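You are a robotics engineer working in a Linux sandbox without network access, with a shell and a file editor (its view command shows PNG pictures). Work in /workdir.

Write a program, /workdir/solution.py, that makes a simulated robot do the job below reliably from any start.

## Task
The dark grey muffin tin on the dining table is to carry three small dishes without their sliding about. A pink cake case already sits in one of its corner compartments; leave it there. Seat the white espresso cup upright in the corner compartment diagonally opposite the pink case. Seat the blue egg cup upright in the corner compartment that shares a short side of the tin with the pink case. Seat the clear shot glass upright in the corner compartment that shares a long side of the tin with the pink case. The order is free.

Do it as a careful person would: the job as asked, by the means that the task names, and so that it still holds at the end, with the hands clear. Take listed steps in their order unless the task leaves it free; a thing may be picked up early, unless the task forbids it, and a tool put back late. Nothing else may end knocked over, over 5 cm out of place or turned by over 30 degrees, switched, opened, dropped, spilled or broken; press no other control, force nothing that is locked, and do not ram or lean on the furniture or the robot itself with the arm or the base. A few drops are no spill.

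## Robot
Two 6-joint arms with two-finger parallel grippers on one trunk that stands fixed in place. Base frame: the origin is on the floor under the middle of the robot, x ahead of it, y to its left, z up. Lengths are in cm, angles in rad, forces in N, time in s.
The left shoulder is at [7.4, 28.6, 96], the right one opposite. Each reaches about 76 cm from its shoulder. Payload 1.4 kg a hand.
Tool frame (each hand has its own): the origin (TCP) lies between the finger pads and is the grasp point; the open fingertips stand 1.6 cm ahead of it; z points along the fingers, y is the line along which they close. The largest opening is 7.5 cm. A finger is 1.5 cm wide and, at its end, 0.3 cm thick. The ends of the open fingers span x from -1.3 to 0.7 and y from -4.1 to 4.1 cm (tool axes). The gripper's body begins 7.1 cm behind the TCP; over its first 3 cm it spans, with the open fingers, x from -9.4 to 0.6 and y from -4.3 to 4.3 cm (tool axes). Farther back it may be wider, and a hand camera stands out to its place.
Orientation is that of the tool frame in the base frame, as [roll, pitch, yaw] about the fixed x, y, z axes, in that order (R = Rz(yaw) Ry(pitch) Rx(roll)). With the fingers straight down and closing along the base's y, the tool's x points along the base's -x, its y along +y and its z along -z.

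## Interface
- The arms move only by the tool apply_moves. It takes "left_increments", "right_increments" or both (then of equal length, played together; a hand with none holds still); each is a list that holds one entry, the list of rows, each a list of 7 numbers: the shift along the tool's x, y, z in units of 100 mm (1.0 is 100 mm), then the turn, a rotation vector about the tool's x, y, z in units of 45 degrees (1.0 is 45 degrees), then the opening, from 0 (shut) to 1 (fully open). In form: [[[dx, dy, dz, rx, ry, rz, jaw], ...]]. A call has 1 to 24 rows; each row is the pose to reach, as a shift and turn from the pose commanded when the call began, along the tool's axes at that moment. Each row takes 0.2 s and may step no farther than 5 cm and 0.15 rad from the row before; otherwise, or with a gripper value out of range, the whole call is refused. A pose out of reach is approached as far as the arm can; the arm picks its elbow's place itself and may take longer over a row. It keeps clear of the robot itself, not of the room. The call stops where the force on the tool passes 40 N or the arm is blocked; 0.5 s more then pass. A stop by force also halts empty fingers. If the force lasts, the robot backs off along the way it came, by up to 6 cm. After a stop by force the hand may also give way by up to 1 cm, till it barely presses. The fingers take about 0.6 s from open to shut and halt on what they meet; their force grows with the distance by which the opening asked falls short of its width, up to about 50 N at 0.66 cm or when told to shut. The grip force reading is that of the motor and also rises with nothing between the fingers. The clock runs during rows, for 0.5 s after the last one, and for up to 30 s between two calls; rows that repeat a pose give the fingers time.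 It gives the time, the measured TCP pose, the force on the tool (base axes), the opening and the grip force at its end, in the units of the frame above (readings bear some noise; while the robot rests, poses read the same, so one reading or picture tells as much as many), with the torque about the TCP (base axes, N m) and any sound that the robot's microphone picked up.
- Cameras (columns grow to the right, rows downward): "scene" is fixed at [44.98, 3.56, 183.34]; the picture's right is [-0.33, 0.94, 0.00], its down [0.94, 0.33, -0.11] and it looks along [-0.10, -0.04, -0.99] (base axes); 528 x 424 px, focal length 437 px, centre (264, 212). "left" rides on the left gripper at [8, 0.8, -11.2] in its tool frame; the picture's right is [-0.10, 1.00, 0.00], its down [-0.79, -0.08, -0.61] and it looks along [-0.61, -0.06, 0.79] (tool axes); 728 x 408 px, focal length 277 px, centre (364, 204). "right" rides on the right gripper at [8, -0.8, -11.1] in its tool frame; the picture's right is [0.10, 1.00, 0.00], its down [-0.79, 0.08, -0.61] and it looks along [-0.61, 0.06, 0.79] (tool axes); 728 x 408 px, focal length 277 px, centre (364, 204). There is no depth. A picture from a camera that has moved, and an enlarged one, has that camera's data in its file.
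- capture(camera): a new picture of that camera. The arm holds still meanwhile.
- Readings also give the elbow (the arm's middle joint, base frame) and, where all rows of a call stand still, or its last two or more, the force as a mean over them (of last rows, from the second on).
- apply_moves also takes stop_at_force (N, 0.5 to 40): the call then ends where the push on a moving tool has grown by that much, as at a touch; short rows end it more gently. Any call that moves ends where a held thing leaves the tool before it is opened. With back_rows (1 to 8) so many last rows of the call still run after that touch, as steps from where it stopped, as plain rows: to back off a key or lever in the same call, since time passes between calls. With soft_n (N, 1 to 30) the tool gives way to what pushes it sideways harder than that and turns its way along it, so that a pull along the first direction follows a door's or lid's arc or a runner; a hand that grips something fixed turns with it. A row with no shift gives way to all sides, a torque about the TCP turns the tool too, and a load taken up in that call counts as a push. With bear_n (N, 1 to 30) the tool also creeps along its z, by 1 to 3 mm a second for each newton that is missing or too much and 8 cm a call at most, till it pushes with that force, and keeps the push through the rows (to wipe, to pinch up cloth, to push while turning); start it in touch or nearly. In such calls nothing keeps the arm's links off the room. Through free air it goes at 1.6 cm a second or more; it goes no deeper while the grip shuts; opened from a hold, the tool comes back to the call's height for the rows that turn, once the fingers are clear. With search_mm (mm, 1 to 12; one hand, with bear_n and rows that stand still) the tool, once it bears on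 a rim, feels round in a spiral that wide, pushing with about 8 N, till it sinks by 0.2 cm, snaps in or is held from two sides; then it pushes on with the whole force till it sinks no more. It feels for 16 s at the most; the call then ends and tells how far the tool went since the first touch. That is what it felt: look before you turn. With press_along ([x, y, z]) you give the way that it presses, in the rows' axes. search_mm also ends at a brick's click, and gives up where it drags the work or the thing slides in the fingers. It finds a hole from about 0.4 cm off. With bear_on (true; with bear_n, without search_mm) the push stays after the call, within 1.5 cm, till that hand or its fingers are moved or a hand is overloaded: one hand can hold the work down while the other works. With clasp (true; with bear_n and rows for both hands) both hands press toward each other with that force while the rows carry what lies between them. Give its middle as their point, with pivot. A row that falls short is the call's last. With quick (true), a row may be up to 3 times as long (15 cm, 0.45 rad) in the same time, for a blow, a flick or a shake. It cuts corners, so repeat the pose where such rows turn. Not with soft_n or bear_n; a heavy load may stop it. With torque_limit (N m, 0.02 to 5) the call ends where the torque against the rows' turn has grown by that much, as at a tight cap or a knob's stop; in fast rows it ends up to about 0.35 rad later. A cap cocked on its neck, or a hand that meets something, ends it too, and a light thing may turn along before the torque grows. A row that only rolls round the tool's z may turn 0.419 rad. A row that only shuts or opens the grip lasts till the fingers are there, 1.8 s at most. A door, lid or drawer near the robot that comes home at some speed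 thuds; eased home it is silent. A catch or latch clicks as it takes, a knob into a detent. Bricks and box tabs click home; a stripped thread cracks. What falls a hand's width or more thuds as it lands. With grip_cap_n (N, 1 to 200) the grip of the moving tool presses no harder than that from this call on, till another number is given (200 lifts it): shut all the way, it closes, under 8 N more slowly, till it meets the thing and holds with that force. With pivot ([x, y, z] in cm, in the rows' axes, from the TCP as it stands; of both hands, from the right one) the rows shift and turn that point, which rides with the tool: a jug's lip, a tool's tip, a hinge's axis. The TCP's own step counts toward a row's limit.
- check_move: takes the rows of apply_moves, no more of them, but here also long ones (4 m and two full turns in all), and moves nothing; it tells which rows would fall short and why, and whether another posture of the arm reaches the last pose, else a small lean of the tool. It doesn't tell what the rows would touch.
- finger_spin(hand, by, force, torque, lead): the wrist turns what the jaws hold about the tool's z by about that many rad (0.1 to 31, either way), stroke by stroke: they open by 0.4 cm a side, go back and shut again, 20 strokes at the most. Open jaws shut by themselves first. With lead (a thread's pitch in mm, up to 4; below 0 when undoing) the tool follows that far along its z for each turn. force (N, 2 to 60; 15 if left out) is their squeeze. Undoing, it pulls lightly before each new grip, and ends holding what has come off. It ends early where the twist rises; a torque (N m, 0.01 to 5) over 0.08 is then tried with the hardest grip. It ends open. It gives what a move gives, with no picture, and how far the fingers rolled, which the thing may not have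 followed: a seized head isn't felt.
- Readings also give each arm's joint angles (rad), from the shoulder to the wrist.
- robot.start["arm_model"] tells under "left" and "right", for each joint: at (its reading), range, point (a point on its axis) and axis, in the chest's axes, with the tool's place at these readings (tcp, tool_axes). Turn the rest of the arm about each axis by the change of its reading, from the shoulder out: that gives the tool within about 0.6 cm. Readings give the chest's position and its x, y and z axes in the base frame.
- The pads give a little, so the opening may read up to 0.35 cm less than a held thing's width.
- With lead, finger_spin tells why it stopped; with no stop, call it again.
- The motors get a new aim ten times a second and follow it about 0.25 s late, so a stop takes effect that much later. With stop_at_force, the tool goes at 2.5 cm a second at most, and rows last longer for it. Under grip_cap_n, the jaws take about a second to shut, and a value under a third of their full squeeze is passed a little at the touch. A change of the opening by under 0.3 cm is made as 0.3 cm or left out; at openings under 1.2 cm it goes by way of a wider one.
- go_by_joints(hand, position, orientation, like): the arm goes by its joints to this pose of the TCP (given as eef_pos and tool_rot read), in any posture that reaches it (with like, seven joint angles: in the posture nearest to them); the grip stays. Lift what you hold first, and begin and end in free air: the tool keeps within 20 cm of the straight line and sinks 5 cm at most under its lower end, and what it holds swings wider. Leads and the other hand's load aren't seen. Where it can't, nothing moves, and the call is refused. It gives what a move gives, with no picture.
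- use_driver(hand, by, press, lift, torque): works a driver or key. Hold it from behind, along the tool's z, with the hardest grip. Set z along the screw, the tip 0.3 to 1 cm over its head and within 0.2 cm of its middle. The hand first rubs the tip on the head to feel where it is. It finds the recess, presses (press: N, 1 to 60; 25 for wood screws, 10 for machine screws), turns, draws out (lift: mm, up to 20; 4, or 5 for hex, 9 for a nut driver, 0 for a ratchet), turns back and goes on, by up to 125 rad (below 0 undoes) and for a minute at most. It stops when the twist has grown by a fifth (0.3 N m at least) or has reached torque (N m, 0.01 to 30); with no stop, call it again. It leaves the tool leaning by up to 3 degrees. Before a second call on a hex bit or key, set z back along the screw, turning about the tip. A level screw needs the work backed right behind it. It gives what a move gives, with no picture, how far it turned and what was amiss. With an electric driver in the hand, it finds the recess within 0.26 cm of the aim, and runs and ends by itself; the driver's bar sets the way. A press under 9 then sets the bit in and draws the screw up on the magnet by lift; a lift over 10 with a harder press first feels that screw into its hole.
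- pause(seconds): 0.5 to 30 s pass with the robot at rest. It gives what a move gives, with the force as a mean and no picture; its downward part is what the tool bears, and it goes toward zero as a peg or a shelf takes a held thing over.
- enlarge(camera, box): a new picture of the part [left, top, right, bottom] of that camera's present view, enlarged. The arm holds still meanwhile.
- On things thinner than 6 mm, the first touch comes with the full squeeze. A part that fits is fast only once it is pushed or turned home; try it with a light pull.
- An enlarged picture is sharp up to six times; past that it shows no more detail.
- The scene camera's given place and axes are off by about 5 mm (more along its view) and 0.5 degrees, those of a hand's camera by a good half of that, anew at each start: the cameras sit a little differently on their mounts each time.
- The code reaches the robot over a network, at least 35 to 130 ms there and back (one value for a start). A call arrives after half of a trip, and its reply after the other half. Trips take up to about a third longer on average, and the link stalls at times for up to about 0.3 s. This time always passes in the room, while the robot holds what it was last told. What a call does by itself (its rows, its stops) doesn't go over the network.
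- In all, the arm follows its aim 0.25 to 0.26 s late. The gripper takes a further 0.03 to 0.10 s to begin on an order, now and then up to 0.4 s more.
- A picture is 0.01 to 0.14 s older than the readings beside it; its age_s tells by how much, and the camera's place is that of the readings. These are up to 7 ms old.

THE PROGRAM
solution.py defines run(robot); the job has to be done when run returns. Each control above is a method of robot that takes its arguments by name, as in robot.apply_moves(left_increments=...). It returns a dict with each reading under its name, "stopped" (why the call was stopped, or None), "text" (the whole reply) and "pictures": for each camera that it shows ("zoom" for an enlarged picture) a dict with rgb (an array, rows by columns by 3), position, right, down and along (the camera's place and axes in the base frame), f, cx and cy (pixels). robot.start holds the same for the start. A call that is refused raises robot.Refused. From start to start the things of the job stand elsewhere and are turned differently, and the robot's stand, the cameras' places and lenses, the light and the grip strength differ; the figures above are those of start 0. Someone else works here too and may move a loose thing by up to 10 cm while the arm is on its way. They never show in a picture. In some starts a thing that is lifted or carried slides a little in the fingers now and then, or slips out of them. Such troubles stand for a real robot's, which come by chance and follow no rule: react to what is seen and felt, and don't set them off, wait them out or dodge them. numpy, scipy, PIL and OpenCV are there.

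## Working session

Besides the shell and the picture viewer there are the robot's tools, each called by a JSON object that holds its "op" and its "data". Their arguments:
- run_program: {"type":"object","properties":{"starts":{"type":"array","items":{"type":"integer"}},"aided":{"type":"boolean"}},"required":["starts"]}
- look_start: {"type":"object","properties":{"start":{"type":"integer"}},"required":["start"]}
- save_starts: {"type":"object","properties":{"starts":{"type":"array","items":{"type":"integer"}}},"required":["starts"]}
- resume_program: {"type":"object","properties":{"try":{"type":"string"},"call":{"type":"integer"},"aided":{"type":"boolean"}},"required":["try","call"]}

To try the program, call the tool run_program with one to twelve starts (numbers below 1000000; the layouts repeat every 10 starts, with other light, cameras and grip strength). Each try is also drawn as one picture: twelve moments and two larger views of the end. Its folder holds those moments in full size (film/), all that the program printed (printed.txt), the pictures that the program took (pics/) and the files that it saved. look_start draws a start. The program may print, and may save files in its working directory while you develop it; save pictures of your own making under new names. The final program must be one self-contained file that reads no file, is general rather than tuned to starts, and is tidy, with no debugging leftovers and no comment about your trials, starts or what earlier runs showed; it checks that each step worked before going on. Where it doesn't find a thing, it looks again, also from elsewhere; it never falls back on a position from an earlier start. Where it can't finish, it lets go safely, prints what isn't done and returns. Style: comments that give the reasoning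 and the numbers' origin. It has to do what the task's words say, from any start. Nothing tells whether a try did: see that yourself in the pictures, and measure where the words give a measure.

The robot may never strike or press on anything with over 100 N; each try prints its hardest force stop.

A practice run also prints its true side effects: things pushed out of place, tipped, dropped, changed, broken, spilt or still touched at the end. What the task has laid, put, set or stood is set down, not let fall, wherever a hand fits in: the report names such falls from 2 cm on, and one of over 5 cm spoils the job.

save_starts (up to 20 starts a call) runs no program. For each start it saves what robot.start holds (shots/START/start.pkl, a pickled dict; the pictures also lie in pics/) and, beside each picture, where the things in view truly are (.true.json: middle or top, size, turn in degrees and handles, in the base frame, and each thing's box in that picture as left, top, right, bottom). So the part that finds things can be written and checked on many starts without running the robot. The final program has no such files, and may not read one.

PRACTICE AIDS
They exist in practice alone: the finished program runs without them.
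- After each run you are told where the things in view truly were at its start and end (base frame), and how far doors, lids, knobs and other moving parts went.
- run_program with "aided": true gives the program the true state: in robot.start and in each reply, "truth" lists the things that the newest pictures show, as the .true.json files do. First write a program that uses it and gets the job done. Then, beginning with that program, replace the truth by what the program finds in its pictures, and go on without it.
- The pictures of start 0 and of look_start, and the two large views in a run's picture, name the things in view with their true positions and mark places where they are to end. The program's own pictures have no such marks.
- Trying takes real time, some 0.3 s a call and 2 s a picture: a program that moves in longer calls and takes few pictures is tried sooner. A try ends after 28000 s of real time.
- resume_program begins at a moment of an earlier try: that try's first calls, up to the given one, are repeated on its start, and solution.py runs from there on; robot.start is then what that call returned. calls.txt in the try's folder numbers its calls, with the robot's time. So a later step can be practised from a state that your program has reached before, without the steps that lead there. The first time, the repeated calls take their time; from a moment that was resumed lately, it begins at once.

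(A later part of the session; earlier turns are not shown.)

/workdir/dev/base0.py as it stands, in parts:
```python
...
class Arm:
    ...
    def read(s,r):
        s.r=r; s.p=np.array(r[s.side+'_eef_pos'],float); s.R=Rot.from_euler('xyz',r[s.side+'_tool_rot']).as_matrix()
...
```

```bash
cd /workdir && cat dev/build.sh && dev/build.sh final && wc -l solution.py && awk 'length>100' solution.py | head; grep -nE 'log\(|show\(|Spy|truth|DBG' solution.py | head; python3 -m pyflakes solution.py 2>/dev/null; python3 -c "import ast;ast.parse(open('solution.py').read());print('ok')"
```

```text
#!/bin/bash
# dev build: with debug lines. "final": strip them. "scen MODES": add the practice scenario.
cd /workdir
if [ "$1" = final ]; then cat dev/parts/[1-8]*.py | grep -v '#DBG' | sed -e :a -e '/^\n*$/{$d;N;ba' -e '}' > solution.py
else cat dev/parts/*.py > solution.py; fi
if [ "$1" = scen ]; then sed "s/= MODES/= $2/" dev/scen.py >> solution.py; fi
cat dev/parts/*.py > dev/lib.py
python3 -m py_compile solution.py && wc -l solution.py
1750 solution.py
1750 solution.py
163:        self.log = cv2.GaussianBlur(np.log(self.rgb.astype(np.float32) + 15), (0, 0), 0.9)
ok
```

```bash
cd /workdir && sed -n 1,520p solution.py
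```

```text
"""Seat an espresso cup, a shot glass and an egg cup in three corners of a muffin tin.

The overhead camera tells roughly where things are. The arms' readings are off by degrees and
by up to a centimetre, so all fine work is steered by the hand's camera: known shapes are fitted
to the edges in its pictures. The fingertips tell where that camera sits on the hand, the tin's
compartments tell how the hand lies in the room, and a dish's outline tells where the dish is.

The job goes in rounds: survey the table, then move one dish one step nearer to its seat. So a
dish that has been moved or has slipped is simply found anew, and one that has fallen over is
stood up on the table first.

Lengths are in cm, angles in rad, and places in the base frame unless said otherwise.
"""
import copy
from collections import Counter
from contextlib import suppress
from dataclasses import dataclass
from itertools import chain

import cv2
import numpy as np
from scipy.ndimage import map_coordinates
from scipy.spatial.transform import Rotation

UP = np.array([0.0, 0.0, 1.0])
DEG = np.pi / 180

# The furniture and the tin. The compartments ("wells") are measured in hand camera pictures.
TABLE_Z = 76.0
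TIN_TOP_Z = TABLE_Z + 3.35
TIN_FLOOR_Z = TABLE_Z + 0.45
TIN_HALF = np.array([17.5, 13.25])      # half of the long and of the short side
WELL_PITCH = np.array([8.0, 8.3])       # along the long and the short side
WELL_RADIUS, WELL_FLOOR_RADIUS = 3.49, 2.5
WELLS = [(i, j) for i in (-1.5, -0.5, 0.5, 1.5) for j in (-1, 0, 1)]    # in pitches
RIM_POINTS = 28                         # with which a well is sought in a picture


@dataclass(frozen=True)
class Dish:
    """A dish as a solid of revolution, measured in enlarged pictures."""
    name: str
    profile: tuple      # (radius, height) from the foot up to the rim
    bore: float         # inner radius of the rim
    well: tuple         # the compartment that it belongs in
    perch: float = 0.0  # how far above that compartment's floor its taper holds the dish
    floor: tuple = ()   # (radius, height) of its inner floor, if that has a sharp edge
    # The most tilt that passes for upright. A flat foot either stands square on the well's floor
    # or leans far more than this against its wall, so this is just the error of a measurement.
    slant: float = 9 * DEG

    @property
    def radius(self):
        return self.profile[-1][0]

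    @property
    def height(self):
        return self.profile[-1][1]


# The tin's axes are chosen to point at the pink case, so it is always in well (1.5, 1). The
# other corner of its short side is then (1.5, -1), and that of its long side (-1.5, 1).
CASE = Dish("cake case", ((2.4, 0), (3.2, 3.0)), 3.1, (1.5, 1), 0.15)
CUP = Dish("espresso cup", ((1.8, 0), (2.8, 1.5), (3.08, 5.5)), 2.78, (-1.5, -1), 0.65,
           (1.53, 0.3), 4.5 * DEG)      # it sits like a ball in a cone, at any small tilt
GLASS = Dish("shot glass", ((1.7, 0), (2.28, 5.5)), 2.05, (-1.5, 1))
EGG_CUP = Dish("egg cup", ((1.98, 0), (1.88, 0.4), (0.75, 1.2), (0.9, 1.45), (2.0, 2.6),
                           (2.27, 4.8)), 2.01, (1.5, -1))
LYING_TILT = 85 * DEG       # all three taper by 4 to 6 degrees

# Outline of one fully open finger as its camera sees it (tool frame): along the outer side to
# the tip and back along the inner side. Mean of fits to pictures with many camera mounts.
FINGER_OUTLINE = np.array([(0.75, 5.19, -3.3), (0.70, 4.41, -1.31), (0.52, 4.03, 1.67),
                           (0.53, 3.75, 1.52), (-0.52, 3.75, 1.53), (-1.97, 3.75, -0.11)])
FINGERTIP = np.array([0.0, 0.0, 1.55])      # between the ends of the pads (tool frame)
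PAD_CORNERS = FINGER_OUTLINE[3:] * (1, 0, 1)
FULL_GAP = 7.5


class Trouble(Exception):
    """A step did not work; the table has to be looked at afresh."""


def turn(rotvec):
    return Rotation.from_rotvec(rotvec).as_matrix()


def rotvec_of(matrix):
    return Rotation.from_matrix(matrix).as_rotvec()


def inverted(matrix):
    return np.swapaxes(matrix, -1, -2)


def rotated(matrix, v):
    return (matrix @ v[..., None])[..., 0]


def norm(v):
    return np.linalg.norm(v, axis=-1)


def unit(v):
    return v / (norm(v)[..., None] + 1e-12)


def heading(angle):
    return np.stack([np.cos(angle), np.sin(angle), np.zeros_like(angle)], -1)


def angle_between(a, b):
    return np.arccos(np.clip((a * b).sum(-1), -1, 1))


def turn_onto(a, b):
    """The smallest rotation that takes one direction to another."""
    return turn(unit(np.cross(a, b)) * angle_between(a, b))


def axes_along(z):
    """Three axes at right angles, as columns, of which the last is given."""
    x = unit(np.cross(z, (0, 1, 0) if abs(z[2]) > 0.99 else UP))
    return np.stack([x, np.cross(z, x), z], 1)


def at_height(xy, z):
    return np.concatenate([xy[..., :2], np.full(xy.shape[:-1] + (1,), float(z))], -1)


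def grid(xs, ys):
    return np.stack(np.meshgrid(xs, ys, indexing="ij"), -1)


def corner_distance(a, b):
    """Signed distance from a body, given the signed distances from two faces at right angles."""
    return np.hypot(np.maximum(a, 0), np.maximum(b, 0)) + np.minimum(np.maximum(a, b), 0)


def spaced(points, order, apart, count):
    """Up to `count` indices from `order`, skipping points within `apart` of an earlier one."""
    chosen = []
    while len(order) and len(chosen) < count:
        chosen.append(order[0])
        order = order[norm(points[order] - points[order[0]]) > apart]
    return chosen


# ------------------------------------------------------------------ pictures and edge fitting

class View:
    """A picture with its camera's place and axes (columns: right, down, along)."""

    def __init__(self, picture):
        self.rgb = picture["rgb"]
        self.place = np.array(picture["position"], float)
        axes = np.array([picture["right"], picture["down"], picture["along"]], float).T
        self.axes = Rotation.from_matrix(axes).as_matrix()
        self.f = picture["f"]
        self.centre = np.array([picture["cx"], picture["cy"]]) - 0.5    # pixel middles count
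        self.size = np.array(self.rgb.shape[1::-1])
        # In logarithms an edge is as strong in dim light as in bright; the 15 damps dark grain.
        self.log = cv2.GaussianBlur(np.log(self.rgb.astype(np.float32) + 15), (0, 0), 0.9)
        self.free = np.zeros(self.rgb.shape[:2], np.uint8)      # where edges may be trusted
        self.free[3:-3, 3:-3] = 1
        self.glare = cv2.erode(self.rgb.min(2), np.ones((7, 7))) > 245      # burnt out to white
        self._fields = {}

    def project(self, points):
        d = (points - self.place) @ self.axes
        return d[..., :2] / np.maximum(d[..., 2:], 1e-3) * self.f + self.centre

    def scale(self, point):
        """Pixels per cm at a point."""
        return self.f / ((point - self.place) @ self.axes[:, 2])

    def hide(self, points, margin):
        """Blank out what a convex body with these points covers, and a margin in pixels."""
        if len(points):
            hull = cv2.convexHull(np.clip(self.project(points), -5000, 5000).astype(np.int32))
            cv2.fillConvexPoly(self.free, hull, 0)
            cv2.polylines(self.free, [hull], True, 0, 2 * margin + 1)
            self._fields = {}

    def hide_line(self, points, width):
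        """Blank out a closed line, `width` cm wide."""
        pixels = np.rint(np.clip(self.project(points), -5000, 5000)).astype(np.int32)
        thickness = np.clip(width * self.scale(points.mean(0)), 2, 20)
        cv2.polylines(self.free, [pixels], True, 0, int(thickness))
        self._fields = {}

    def copy(self):
        """The same picture, to blank out other parts of it."""
        other = copy.copy(self)
        other.free = self.free.copy()
        return other

    def pick(self, image, pixels):
        at = np.clip(np.rint(pixels), 0, self.size - 1).astype(np.intp)
        return image[at[..., 1], at[..., 0]]

    def shows(self, points):
        return self.pick(self.free, self.project(points)) > 0

    def colour(self, points):
        """Logarithms of red, green and blue at these points."""
        return self.pick(self.log, self.project(points))

    def slope(self):
        """For each pixel, by what share the colour that changes most does so to the next."""
        return np.sqrt(sum((cv2.Sobel(self.log, -1, *order) / 8) ** 2
                           for order in ((1, 0), (0, 1))).max(2))

    def normals(self, points, tangents):
        along = self.project(points + 0.01 * tangents) - self.project(points)
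        return unit(along[..., ::-1] * (1, -1))

    def field(self, blur):
        """Thinned edges as doubled-angle vectors, spread by `blur` pixels.

        Doubling the angle makes light-to-dark and dark-to-light alike, and lets grain and
        texture cancel out. Faint edges count nearly as much as strong ones: a white cup on a
        light table must not lose against the tin beside it.
        """
        if not self._fields:
            gx, gy = (cv2.Sobel(self.log, -1, *order) / 8 for order in ((1, 0), (0, 1)))
            cos2, sin2 = (gx * gx - gy * gy).mean(2), (2 * gx * gy).mean(2)
            power = np.hypot(cos2, sin2)
            angle = np.arctan2(sin2, cos2) / 2
            dx, dy = (np.int16(2e4 * np.sqrt(power) * f(angle)) for f in (np.cos, np.sin))
            thin = cv2.Canny(dx, dy, 60, 120, L2gradient=True) > 0
            weight = thin * self.free / (power + 0.008 ** 2)    # half weight at 0.8 % a pixel
            self._fields[0] = np.dstack([cos2 * weight, sin2 * weight]).astype(np.float32)
        if blur not in self._fields:
            spread = cv2.GaussianBlur(self._fields[0], (0, 0), blur) * (2.5 * blur)
            self._fields[blur] = spread / np.maximum(np.linalg.norm(spread, axis=2), 1)[..., None]
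        return self._fields[blur]

    def support(self, points, normals, blur):
        """For each point, about 1 if an edge with that normal runs through it, else about 0."""
        seen = self.pick(self.field(blur), self.project(points))
        nx, ny = normals[..., 0], normals[..., 1]
        return seen[..., 0] * (nx * nx - ny * ny) + seen[..., 1] * (2 * nx * ny)

    def edge_offsets(self, pixels, normals, reach):
        """How far along its normal each pixel is from an edge, and that edge's contrast."""
        steps = np.arange(-reach - 1, reach + 1.01, 0.5)
        side = normals[:, ::-1] * (1, -1)
        at = (pixels[:, None, None] + steps[:, None, None] * normals[:, None, None]
              + np.array([-1.5, 0, 1.5])[:, None] * side[:, None, None])
        cut = np.stack([map_coordinates(self.log[..., c], [at[..., 1], at[..., 0]], order=1,
                                        mode="nearest").mean(2) for c in range(3)], -1)
        slope = np.sqrt(((cut[:, 2:] - cut[:, :-2]) ** 2).mean(2))
        before, here, after = slope[:, :-2], slope[:, 1:-1], slope[:, 2:]
        steps = steps[2:-2]
        merit = ((here >= before) & (here > after)) * np.sqrt(here) * np.exp(-(steps / reach) ** 2)
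        row, best = np.arange(len(pixels)), merit.argmax(1)
        a, b, c = before[row, best], here[row, best], after[row, best]
        vertex = np.clip((a - c) / (2 * (a - 2 * b + c) - 1e-9), -0.5, 0.5)
        return steps[best] + 0.5 * vertex, b * (merit[row, best] > 0)


@dataclass
class Fit:
    """A rigid motion about a pivot that brings a contour onto the edges of a picture."""
    pivot: np.ndarray
    motion: np.ndarray          # rotation vector, then shift
    score: float = 0.0          # the share of the visible contour points that lie on an edge
    evidence: float = 0.0       # how many more of them lie on a clear one than would by chance

    @property
    def rotation(self):
        return turn(self.motion[:3])

    def apply(self, points):
        return (points - self.pivot) @ self.rotation.T + self.pivot + self.motion[3:]

    def undo(self, points):
        return (points - self.pivot - self.motion[3:]) @ self.rotation + self.pivot


def fit_contour(view, contour, pivot, spread, blurs=(5, 3, 3, 2, 2, 1.3, 1.3), tries=4000):
    """Find the motion that lays a body's contour on the picture's edges.

    contour(eye) gives points and tangents of the unmoved body as seen from `eye`. spread holds
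    the standard deviations expected of the six numbers of the motion. A random search that
    narrows down on its best guesses comes first, as nearest-edge steps alone would catch on
    the wrong one of two close edges.
    """
    spread = np.array(spread, float)
    rng = np.random.default_rng(0)
    fit = Fit(np.array(pivot, float), np.zeros(6))
    guesses = rng.normal(size=(tries, 6)) * spread
    for blur in blurs:
        points, tangents = contour(fit.undo(view.place))
        normals = view.normals(fit.apply(points), tangents @ fit.rotation.T)
        count = max(view.shows(fit.apply(points)).sum(), 20)
        moved = (points - pivot) @ turn(guesses[:, :3]).transpose(0, 2, 1)
        moved += pivot + guesses[:, None, 3:]
        merit = view.support(moved, normals, blur).sum(1) / count
        merit -= 0.004 * ((guesses / spread) ** 2).sum(1)
        best = guesses[np.argsort(-merit)[:30]]
        fit.motion = best[0]
        # Breed from the best, with steps as wide and as slanted as they lie apart.
        a, b, c = (best[rng.integers(len(best), size=600)] for _ in range(3))
        guesses = np.vstack([best, a + 0.6 * (b - c) + 0.02 * spread * rng.normal(size=(600, 6))])
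    return refine_contour(view, contour, fit, spread)


def refine_contour(view, contour, fit, spread):
    """Pull a fit onto the nearest edges, to a fraction of a pixel, and score it."""
    for reach in (3, 2.5, 2, 2, 2, 2):
        points, tangents = contour(fit.undo(view.place))
        shown = view.shows(fit.apply(points))
        points, tangents = points[shown], tangents[shown] @ fit.rotation.T
        if len(points) < 12:
            return Fit(fit.pivot, fit.motion)
        pixels = view.project(fit.apply(points))
        normals = view.normals(fit.apply(points), tangents)
        offset, contrast = view.edge_offsets(pixels, normals, reach)
        nudged = [view.project(Fit(fit.pivot, fit.motion + 1e-4 * e).apply(points))
                  for e in np.eye(6)]
        slopes = np.stack([((p - pixels) * normals).sum(1) / 1e-4 for p in nudged], 1)
        # Faint and far edges count less. Neighbours err alike, so each is worth only 1 pixel.
        weight = contrast ** 2 / (contrast ** 2 + 0.01 ** 2) / (1 + (3 * offset / reach) ** 2)
        fit.motion = fit.motion + np.linalg.solve(
            slopes.T @ (weight[:, None] * slopes) + np.diag(spread ** -2.0),
            slopes.T @ (weight * offset) - fit.motion / spread ** 2)
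    support = view.support(fit.apply(points), normals, 1.3)
    fit.score = support.mean()
    # An edge of 5 % a pixel is half clear. Chance finds one for 15 % of points, except in glare.
    fit.evidence = np.sum(support * contrast ** 2 / (contrast ** 2 + 0.05 ** 2)
                          - 0.15 * ~view.pick(view.glare, pixels))
    return fit


# ------------------------------------------------------------------------------------ shapes

def ring(radius, count):
    """Points and tangents of a level circle round the origin."""
    angles = np.arange(count) * 2 * np.pi / count
    return radius * heading(angles), heading(angles + np.pi / 2)


def segment(a, b, count):
    share = (np.arange(count)[:, None] + 0.5) / count
    return a + share * (b - a), np.tile(unit(b - a), (count, 1))


def joined(parts):
    return tuple(np.concatenate(column) for column in zip(*parts))


def finger_contour(_eye):
    return joined(segment(a * side, b * side, count)
                  for side in ((1, 1, 1), (1, -1, 1))
                  for a, b, count in zip(FINGER_OUTLINE, FINGER_OUTLINE[1:], (6, 10, 2, 8, 8)))


@dataclass(eq=False)
class Tin:
    centre: np.ndarray          # of its top
    axes: np.ndarray            # rows: along the long and the short side, toward the pink case

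    def well(self, index):
        return self.centre + (WELL_PITCH * index) @ self.axes

    def seat(self, dish):
        return Pose.standing(dish, self.well(dish.well), TIN_FLOOR_Z + dish.perch)

    def corners(self):
        return self.centre + (TIN_HALF * [(1, 1), (1, -1), (-1, -1), (-1, 1)]) @ self.axes

    def rims(self, wells):
        points, tangents = ring(WELL_RADIUS, RIM_POINTS)
        return joined((points + self.well(index), tangents) for index in wells)

    def outline(self):
        """The four sides, less the rounded corners."""
        corners = self.corners()
        return joined(segment(a + 2.6 * unit(b - a), b - 2.6 * unit(b - a), 20)
                      for a, b in zip(corners, np.roll(corners, 1, 0)))

    def distance(self, points):
        """How far points are outside the tin, seen from above; below 0 inside."""
        beyond = np.abs((points - self.centre) @ self.axes.T) - TIN_HALF
        return corner_distance(beyond[..., 0], beyond[..., 1])

    def off_well(self, points):
        """How far points are from the middle of the nearest well, seen from above."""
        steps = (points - self.centre) @ self.axes.T / WELL_PITCH + CASE.well
        return norm((steps - np.clip(np.rint(steps), 0, (3, 2))) * WELL_PITCH)

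    def clearance(self, points):
        """Distance from the tin, taken as a block with twelve holes."""
        z = points[..., 2]
        radius = np.interp(z, (TIN_FLOOR_Z, TIN_TOP_Z), (WELL_FLOOR_RADIUS, WELL_RADIUS), left=0)
        aside = np.maximum(self.distance(points), radius - self.off_well(points))
        return corner_distance(aside, z - TIN_TOP_Z)

    def hides(self, points, eye):
        """Whether the tin's top lies between the eye and these points."""
        share = (TIN_TOP_Z - points[:, 2:]) / (eye[2] - points[:, 2:])
        crossing = points + share * (eye - points)
        return ((points[:, 2] < TIN_TOP_Z) & (eye[2] > TIN_TOP_Z) & (self.distance(crossing) < 0)
                & (self.off_well(crossing) > WELL_RADIUS))


@dataclass(eq=False)
class Pose:
    """Where a dish is: the middle of its rim, and its axis from the foot to the rim."""
    dish: Dish
    rim: np.ndarray
    axis: np.ndarray

    @classmethod
    def around(cls, dish, middle, axis):
        return cls(dish, middle + dish.height / 2 * axis, axis)

    @classmethod
    def standing(cls, dish, place, floor=TABLE_Z):
        return cls(dish, at_height(place, floor + dish.height), UP)

    @property
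    def foot(self):
        return self.rim - self.dish.height * self.axis

    @property
    def middle(self):
        return self.rim - self.dish.height / 2 * self.axis

    @property
    def tilt(self):
        return angle_between(self.axis, UP)

    @property
    def bottom(self):
        """Height of the lowest point."""
        return min(self.foot[2] + h * self.axis[2] - r * np.sin(self.tilt)
                   for r, h in self.dish.profile)

    def frame(self):
        return axes_along(self.axis)

    def moved(self, fit):
        return Pose(self.dish, fit.apply(self.rim), fit.rotation @ self.axis)

    def shifted(self, shift):
        return Pose(self.dish, self.rim + shift, self.axis)

    def on_table(self):
        return self.shifted((TABLE_Z - self.bottom) * UP)

    def in_hand(self, tcp, axes):
        """This pose in the tool frame."""
        return Pose(self.dish, (self.rim - tcp) @ axes, self.axis @ axes)

    def in_room(self, tcp, axes):
        """This pose, which is given in the tool frame, in the base frame."""
        return Pose(self.dish, axes @ self.rim + tcp, axes @ self.axis)

    def centred(self):
        """This pose, which is given in the tool frame, as shut fingers leave it."""
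        return Pose(self.dish, self.rim * (1, 0, 1), unit(self.axis * (1, 0, 1)))

    def hull(self):
        """Points all over the outside."""
        radii, heights = np.array(self.dish.profile).T
        points = [ring(np.interp(h, heights, radii), 16)[0] + h * UP
                  for h in np.linspace(0, self.dish.height, 8)]
        return np.concatenate(points) @ self.frame().T + self.foot

    def clearance(self, points):
        """Distance from the dish, taken as a solid cylinder."""
        height = (points - self.middle) @ self.axis
        aside = norm(points - self.middle - height[..., None] * self.axis)
        return corner_distance(aside - self.dish.radius, np.abs(height) - self.dish.height / 2)

    def contour(self, eye):
        """The rim's two circles and the silhouette, as far as they are seen from `eye`."""
        frame = self.frame()
        eye = (eye - self.foot) @ frame
        radii, heights = np.array(self.dish.profile).T
        flare = np.diff(radii) / np.diff(heights)
        # Each band of the wall is a cone. It faces the eye where the eye's offset along the
        # radius exceeds the radius that the cone would have at the eye's height.
        at_eye = radii[:-1] + flare * (eye[2] - heights[:-1])
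        outward, tangents = ring(1.0, 120)
        facing = np.vstack([np.full(120, eye[2] < 0), outward @ eye > at_eye[:, None],
                            np.full(120, eye[2] > heights[-1])])
        parts = []
        for k, (r, h) in enumerate(self.dish.profile):
            edge = facing[k] != facing[k + 1] if k < len(flare) else facing[k] | facing[k + 1]
            parts.append((r * outward[edge] + h * UP, tangents[edge]))
        for k in np.flatnonzero(np.abs(at_eye) < norm(eye[:2])):
            count = int(np.ceil(7 * (heights[k + 1] - heights[k])))
            for side in (-1, 1):
                out = heading(np.arctan2(eye[1], eye[0])
                              + side * np.arccos(at_eye[k] / norm(eye[:2])))
                parts.append(segment(radii[k] * out + heights[k] * UP,
                                     radii[k + 1] * out + heights[k + 1] * UP, count))
        points, along = joined(parts)
        ray = points[:, None] + np.linspace(0.3, 7, 16)[:, None] * unit(eye - points)[:, None]
        wall = np.interp(ray[..., 2], heights, radii, left=0, right=0)
        clear = (norm(ray[..., :2]) > wall - 0.03).all(1)
        parts = [(points[clear], along[clear])]
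        if eye[2] > heights[-1]:
            parts.append((self.dish.bore * outward + heights[-1] * UP, tangents))
            if self.dish.floor:
                r, h = self.dish.floor
                points = r * outward + h * UP
                mouth = points + (heights[-1] - h) / (eye[2] - h) * (eye - points)
                clear = norm(mouth[:, :2]) < self.dish.bore
                parts.append((points[clear], tangents[clear]))
        points, along = joined(parts)
        # Keep one point to each 3 mm square of the view, so that no edge is counted twice.
        sight = points - eye
        flat = norm(sight).mean() * unit(sight) @ axes_along(unit(sight.mean(0)))[:, :2]
        keep = np.unique(np.floor(flat / 0.3) @ (1, 1000), return_index=True)[1]
        return points[keep] @ frame.T + self.foot, along[keep] @ frame.T
```

{"op": "run_program", "data": {"starts": [300,301,302,303,304,305,306,307,308,309,310,311], "aided": false}}

```text
start 300: the program ran to its end; ended at 152 s after 137 calls; force stops 0; side effects: none; picture: runs/041_start300/film.png
truly, at the start (base frame, cm): espresso cup middle [48.4, -28.3, 78.8], turned -71.0 degrees; muffin tin top [57.3, -17.0, 76.5], turned -90.0 degrees; egg cup middle [51.1, 31.4, 78.4], turned -68.0 degrees; muffin tin top [57.3, 7.0, 76.5], turned -90.0 degrees; shot glass middle [36.9, -27.0, 78.8], turned 161.0 degrees; muffin tin top [40.7, -17.0, 76.4], turned -90.0 degrees; cake case middle [40.7, 7.0, 78.1], turned -90.0 degrees; muffin tin middle [49.0, -5.0, 77.7], turned -90.0 degrees
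truly, at the end (base frame, cm): espresso cup middle [57.3, -17.0, 79.9], turned -56.0 degrees; muffin tin top [57.4, -17.0, 76.5], turned -90.0 degrees; egg cup middle [57.5, 6.9, 78.9], turned -98.0 degrees; muffin tin top [57.3, 7.0, 76.5], turned -90.0 degrees; shot glass middle [40.5, -17.0, 79.2], turned 177.0 degrees; muffin tin top [40.7, -17.0, 76.4], turned -90.0 degrees

start 301: the program ran to its end; ended at 182 s after 155 calls; force stops 0; side effects: none; picture: runs/041_start301/film.png
truly, at the start (base frame, cm): espresso cup middle [46.0, -29.0, 78.8], turned -90.0 degrees; muffin tin top [52.3, -17.0, 76.5], turned -90.0 degrees; egg cup middle [44.1, 19.1, 78.4], turned 95.0 degrees; muffin tin top [52.3, 7.0, 76.5], turned -90.0 degrees; shot glass middle [38.1, -30.1, 78.8], turned -90.0 degrees; muffin tin top [35.7, -17.0, 76.4], turned -90.0 degrees; cake case middle [35.7, 7.0, 78.1], turned -90.0 degrees; muffin tin middle [44.0, -5.0, 77.7], turned -90.0 degrees
truly, at the end (base frame, cm): espresso cup middle [52.4, -17.0, 79.9], turned -75.0 degrees; muffin tin top [52.4, -17.0, 76.5], turned -90.0 degrees; egg cup middle [52.5, 7.0, 78.9], turned 70.0 degrees; muffin tin top [52.3, 7.0, 76.5], turned -90.0 degrees; shot glass middle [35.4, -17.1, 79.2], turned -59.0 degrees; muffin tin top [35.7, -17.0, 76.4], turned -90.0 degrees
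Starting afresh, as the egg cup is not where it was.

start 302: the program ran to its end; ended at 181 s after 157 calls; force stops 0; side effects: none; picture: runs/041_start302/film.png
truly, at the start (base frame, cm): espresso cup middle [49.5, -27.2, 78.8], turned -7.0 degrees; muffin tin top [57.3, -17.0, 76.5], turned -90.0 degrees; egg cup middle [54.2, 25.1, 78.4], turned 67.0 degrees; muffin tin top [57.3, 7.0, 76.5], turned -90.0 degrees; shot glass middle [38.2, -30.4, 78.8], turned 142.0 degrees; muffin tin top [40.7, -17.0, 76.4], turned -90.0 degrees; cake case middle [40.7, 7.0, 78.1], turned -90.0 degrees; muffin tin middle [49.0, -5.0, 77.7], turned -90.0 degrees
truly, at the end (base frame, cm): espresso cup middle [57.3, -17.0, 79.9], turned 9.0 degrees; muffin tin top [57.4, -17.0, 76.5], turned -90.0 degrees; egg cup middle [57.4, 6.8, 78.9], turned 37.0 degrees; muffin tin top [57.3, 7.0, 76.5], turned -90.0 degrees; shot glass middle [41.0, -16.9, 79.2], turned 169.0 degrees; muffin tin top [40.7, -17.0, 76.4], turned -90.0 degrees
Starting afresh, as the shot glass is not where it was.

start 303: the program ran to its end; ended at 176 s after 155 calls; force stops 0; side effects: none; picture: runs/041_start303/film.png
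truly, at the start (base frame, cm): espresso cup middle [50.4, -28.3, 78.8], turned 94.0 degrees; muffin tin top [57.3, -17.0, 76.5], turned -90.0 degrees; egg cup middle [43.2, 24.0, 78.4], turned -103.0 degrees; muffin tin top [57.3, 7.0, 76.5], turned -90.0 degrees; shot glass middle [36.9, -27.9, 78.8], turned -173.0 degrees; muffin tin top [40.7, -17.0, 76.4], turned -90.0 degrees; cake case middle [40.7, 7.0, 78.1], turned -90.0 degrees; muffin tin middle [49.0, -5.0, 77.7], turned -90.0 degrees
truly, at the end (base frame, cm): espresso cup middle [57.3, -17.1, 79.9], turned 109.0 degrees; muffin tin top [57.3, -17.1, 76.5], turned -90.0 degrees; egg cup middle [57.4, 6.8, 78.9], turned -127.0 degrees; muffin tin top [57.3, 6.9, 76.5], turned -90.0 degrees; shot glass middle [40.5, -17.0, 79.2], turned -162.0 degrees; muffin tin top [40.6, -17.1, 76.4], turned -90.0 degrees
Starting afresh, as the egg cup is not where it was.

start 304: the program ran to its end; ended at 158 s after 137 calls; force stops 0; side effects: none; picture: runs/041_start304/film.png
truly, at the start (base frame, cm): espresso cup middle [46.0, -28.2, 78.8], turned 49.0 degrees; muffin tin top [52.3, -17.0, 76.5], turned -90.0 degrees; egg cup middle [48.7, 32.4, 78.4], turned 135.0 degrees; muffin tin top [52.3, 7.0, 76.5], turned -90.0 degrees; shot glass middle [32.9, -30.1, 78.8], turned -16.0 degrees; muffin tin top [35.7, -17.0, 76.4], turned -90.0 degrees; cake case middle [35.7, 7.0, 78.1], turned -90.0 degrees; muffin tin middle [44.0, -5.0, 77.7], turned -90.0 degrees
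truly, at the end (base frame, cm): espresso cup middle [52.3, -17.0, 79.9], turned 68.0 degrees; muffin tin top [52.3, -17.0, 76.5], turned -90.0 degrees; egg cup middle [52.4, 6.8, 78.9], turned 91.0 degrees; muffin tin top [52.3, 7.0, 76.5], turned -90.0 degrees; shot glass middle [35.7, -17.0, 79.2], turned 15.0 degrees; muffin tin top [35.7, -17.0, 76.4], turned -90.0 degrees

start 305: the program ran to its end; ended at 166 s after 138 calls; force stops 0; side effects: none; picture: runs/041_start305/film.png
truly, at the start (base frame, cm): espresso cup middle [39.0, -23.0, 78.8], turned 85.0 degrees; muffin tin top [52.3, -12.0, 76.5], turned -90.0 degrees; egg cup middle [45.1, 36.9, 78.4], turned -1.0 degrees; muffin tin top [52.3, 12.0, 76.5], turned -90.0 degrees; shot glass middle [34.2, -30.4, 78.8], turned -87.0 degrees; muffin tin top [35.7, -12.0, 76.4], turned -90.0 degrees; cake case middle [35.7, 12.0, 78.1], turned -90.0 degrees; muffin tin middle [44.0, 0.0, 77.7], turned -90.0 degrees
truly, at the end (base frame, cm): espresso cup middle [52.3, -12.0, 79.9], turned 88.0 degrees; muffin tin top [52.3, -12.0, 76.5], turned -90.0 degrees; egg cup middle [52.3, 12.2, 78.9], turned -40.0 degrees; muffin tin top [52.4, 12.0, 76.5], turned -90.0 degrees; shot glass middle [35.7, -11.9, 79.2], turned -49.0 degrees; muffin tin top [35.6, -11.9, 76.4], turned -90.0 degrees

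start 306: the program ran to its end; ended at 162 s after 137 calls; force stops 0; side effects: none; picture: runs/041_start306/film.png
truly, at the start (base frame, cm): espresso cup middle [49.7, -27.9, 78.8], turned -25.0 degrees; muffin tin top [57.3, -17.0, 76.5], turned -90.0 degrees; egg cup middle [49.8, 18.5, 78.4], turned -174.0 degrees; muffin tin top [57.3, 7.0, 76.5], turned -90.0 degrees; shot glass middle [39.4, -33.0, 78.8], turned 104.0 degrees; muffin tin top [40.7, -17.0, 76.4], turned -90.0 degrees; cake case middle [40.7, 7.0, 78.1], turned -90.0 degrees; muffin tin middle [49.0, -5.0, 77.7], turned -90.0 degrees
truly, at the end (base frame, cm): espresso cup middle [57.3, -17.0, 79.9], turned -16.0 degrees; muffin tin top [57.3, -17.0, 76.5], turned -90.0 degrees; egg cup middle [57.4, 7.0, 78.9], turned 173.0 degrees; muffin tin top [57.3, 7.0, 76.5], turned -90.0 degrees; shot glass middle [40.9, -16.9, 79.2], turned 134.0 degrees; muffin tin top [40.6, -17.0, 76.4], turned -90.0 degrees

start 307: the program ran to its end; ended at 188 s after 155 calls; force stops 0; side effects: none; picture: runs/041_start307/film.png
truly, at the start (base frame, cm): espresso cup middle [52.1, -28.9, 78.8], turned 97.0 degrees; muffin tin top [62.3, -17.0, 76.5], turned -90.0 degrees; egg cup middle [54.4, 29.4, 78.4], turned -28.0 degrees; muffin tin top [62.3, 7.0, 76.5], turned -90.0 degrees; shot glass middle [44.5, -34.0, 78.8], turned 80.0 degrees; muffin tin top [45.7, -17.0, 76.4], turned -90.0 degrees; cake case middle [45.7, 7.0, 78.1], turned -90.0 degrees; muffin tin middle [54.0, -5.0, 77.7], turned -90.0 degrees
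truly, at the end (base frame, cm): espresso cup middle [62.4, -17.0, 79.9], turned 112.0 degrees; muffin tin top [62.4, -17.0, 76.5], turned -90.0 degrees; egg cup middle [62.4, 6.9, 78.9], turned -69.0 degrees; muffin tin top [62.3, 7.0, 76.5], turned -90.0 degrees; shot glass middle [45.6, -17.0, 79.2], turned 95.0 degrees; muffin tin top [45.7, -17.0, 76.4], turned -90.0 degrees
Starting afresh, as the egg cup is not where it was.

start 308: the program ran to its end; ended at 182 s after 159 calls; force stops 0; side effects: none; picture: runs/041_start308/film.png
truly, at the start (base frame, cm): espresso cup middle [51.0, -29.0, 78.8], turned -90.0 degrees; muffin tin top [57.3, -17.0, 76.5], turned -90.0 degrees; egg cup middle [42.0, 32.2, 78.4], turned -100.0 degrees; muffin tin top [57.3, 7.0, 76.5], turned -90.0 degrees; shot glass middle [38.5, -35.2, 78.8], turned 155.0 degrees; muffin tin top [40.7, -17.0, 76.4], turned -90.0 degrees; cake case middle [40.7, 7.0, 78.1], turned -90.0 degrees; muffin tin middle [49.0, -5.0, 77.7], turned -90.0 degrees
truly, at the end (base frame, cm): espresso cup middle [57.3, -17.0, 79.9], turned -75.0 degrees; muffin tin top [57.4, -17.0, 76.5], turned -90.0 degrees; egg cup middle [57.3, 6.9, 78.9], turned -144.0 degrees; muffin tin top [57.3, 7.0, 76.5], turned -90.0 degrees; shot glass middle [40.6, -16.9, 79.2], turned -159.0 degrees; muffin tin top [40.7, -17.0, 76.4], turned -90.0 degrees
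Starting afresh, as the egg cup is not where it was.

start 309: the program ran to its end; ended at 172 s after 140 calls; force stops 0; side effects: none; picture: runs/041_start309/film.png
truly, at the start (base frame, cm): espresso cup middle [48.8, -26.9, 78.8], turned 90.0 degrees; muffin tin top [57.3, -17.0, 76.5], turned -90.0 degrees; egg cup middle [42.7, 30.1, 78.4], turned -47.0 degrees; muffin tin top [57.3, 7.0, 76.5], turned -90.0 degrees; shot glass middle [41.2, -29.7, 78.8], turned -95.0 degrees; muffin tin top [40.7, -17.0, 76.4], turned -90.0 degrees; cake case middle [40.7, 7.0, 78.1], turned -90.0 degrees; muffin tin middle [49.0, -5.0, 77.7], turned -90.0 degrees
truly, at the end (base frame, cm): espresso cup middle [57.3, -17.0, 79.9], turned 119.0 degrees; muffin tin top [57.3, -17.0, 76.5], turned -90.0 degrees; egg cup middle [57.3, 6.8, 78.9], turned -77.0 degrees; muffin tin top [57.3, 7.0, 76.5], turned -90.0 degrees; shot glass middle [40.7, -17.0, 79.2], turned -80.0 degrees; muffin tin top [40.7, -17.0, 76.4], turned -90.0 degrees

start 310: the program ran to its end; ended at 162 s after 139 calls; force stops 0; side effects: none; picture: runs/041_start310/film.png
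truly, at the start (base frame, cm): espresso cup middle [48.4, -28.3, 78.8], turned -71.0 degrees; muffin tin top [57.3, -17.0, 76.5], turned -90.0 degrees; egg cup middle [51.1, 31.4, 78.4], turned -68.0 degrees; muffin tin top [57.3, 7.0, 76.5], turned -90.0 degrees; shot glass middle [36.9, -27.0, 78.8], turned 161.0 degrees; muffin tin top [40.7, -17.0, 76.4], turned -90.0 degrees; cake case middle [40.7, 7.0, 78.1], turned -90.0 degrees; muffin tin middle [49.0, -5.0, 77.7], turned -90.0 degrees
truly, at the end (base frame, cm): espresso cup middle [57.3, -17.0, 79.9], turned -56.0 degrees; muffin tin top [57.4, -17.0, 76.5], turned -90.0 degrees; egg cup middle [57.5, 7.0, 78.9], turned -98.0 degrees; muffin tin top [57.3, 7.0, 76.5], turned -90.0 degrees; shot glass middle [40.5, -17.1, 79.2], turned 176.0 degrees; muffin tin top [40.7, -17.0, 76.4], turned -90.0 degrees

start 311: the program ran to its end; ended at 177 s after 156 calls; force stops 0; side effects: none; picture: runs/041_start311/film.png
truly, at the start (base frame, cm): espresso cup middle [46.0, -29.0, 78.8], turned -90.0 degrees; muffin tin top [52.3, -17.0, 76.5], turned -90.0 degrees; egg cup middle [44.1, 19.1, 78.4], turned 95.0 degrees; muffin tin top [52.3, 7.0, 76.5], turned -90.0 degrees; shot glass middle [38.1, -30.1, 78.8], turned -90.0 degrees; muffin tin top [35.7, -17.0, 76.4], turned -90.0 degrees; cake case middle [35.7, 7.0, 78.1], turned -90.0 degrees; muffin tin middle [44.0, -5.0, 77.7], turned -90.0 degrees
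truly, at the end (base frame, cm): espresso cup middle [52.3, -17.0, 79.9], turned -77.0 degrees; muffin tin top [52.4, -17.0, 76.5], turned -90.0 degrees; egg cup middle [52.4, 7.0, 78.9], turned 82.0 degrees; muffin tin top [52.3, 7.0, 76.5], turned -90.0 degrees; shot glass middle [35.6, -17.0, 79.2], turned -61.0 degrees
Starting afresh, as the egg cup is not where it was.
```

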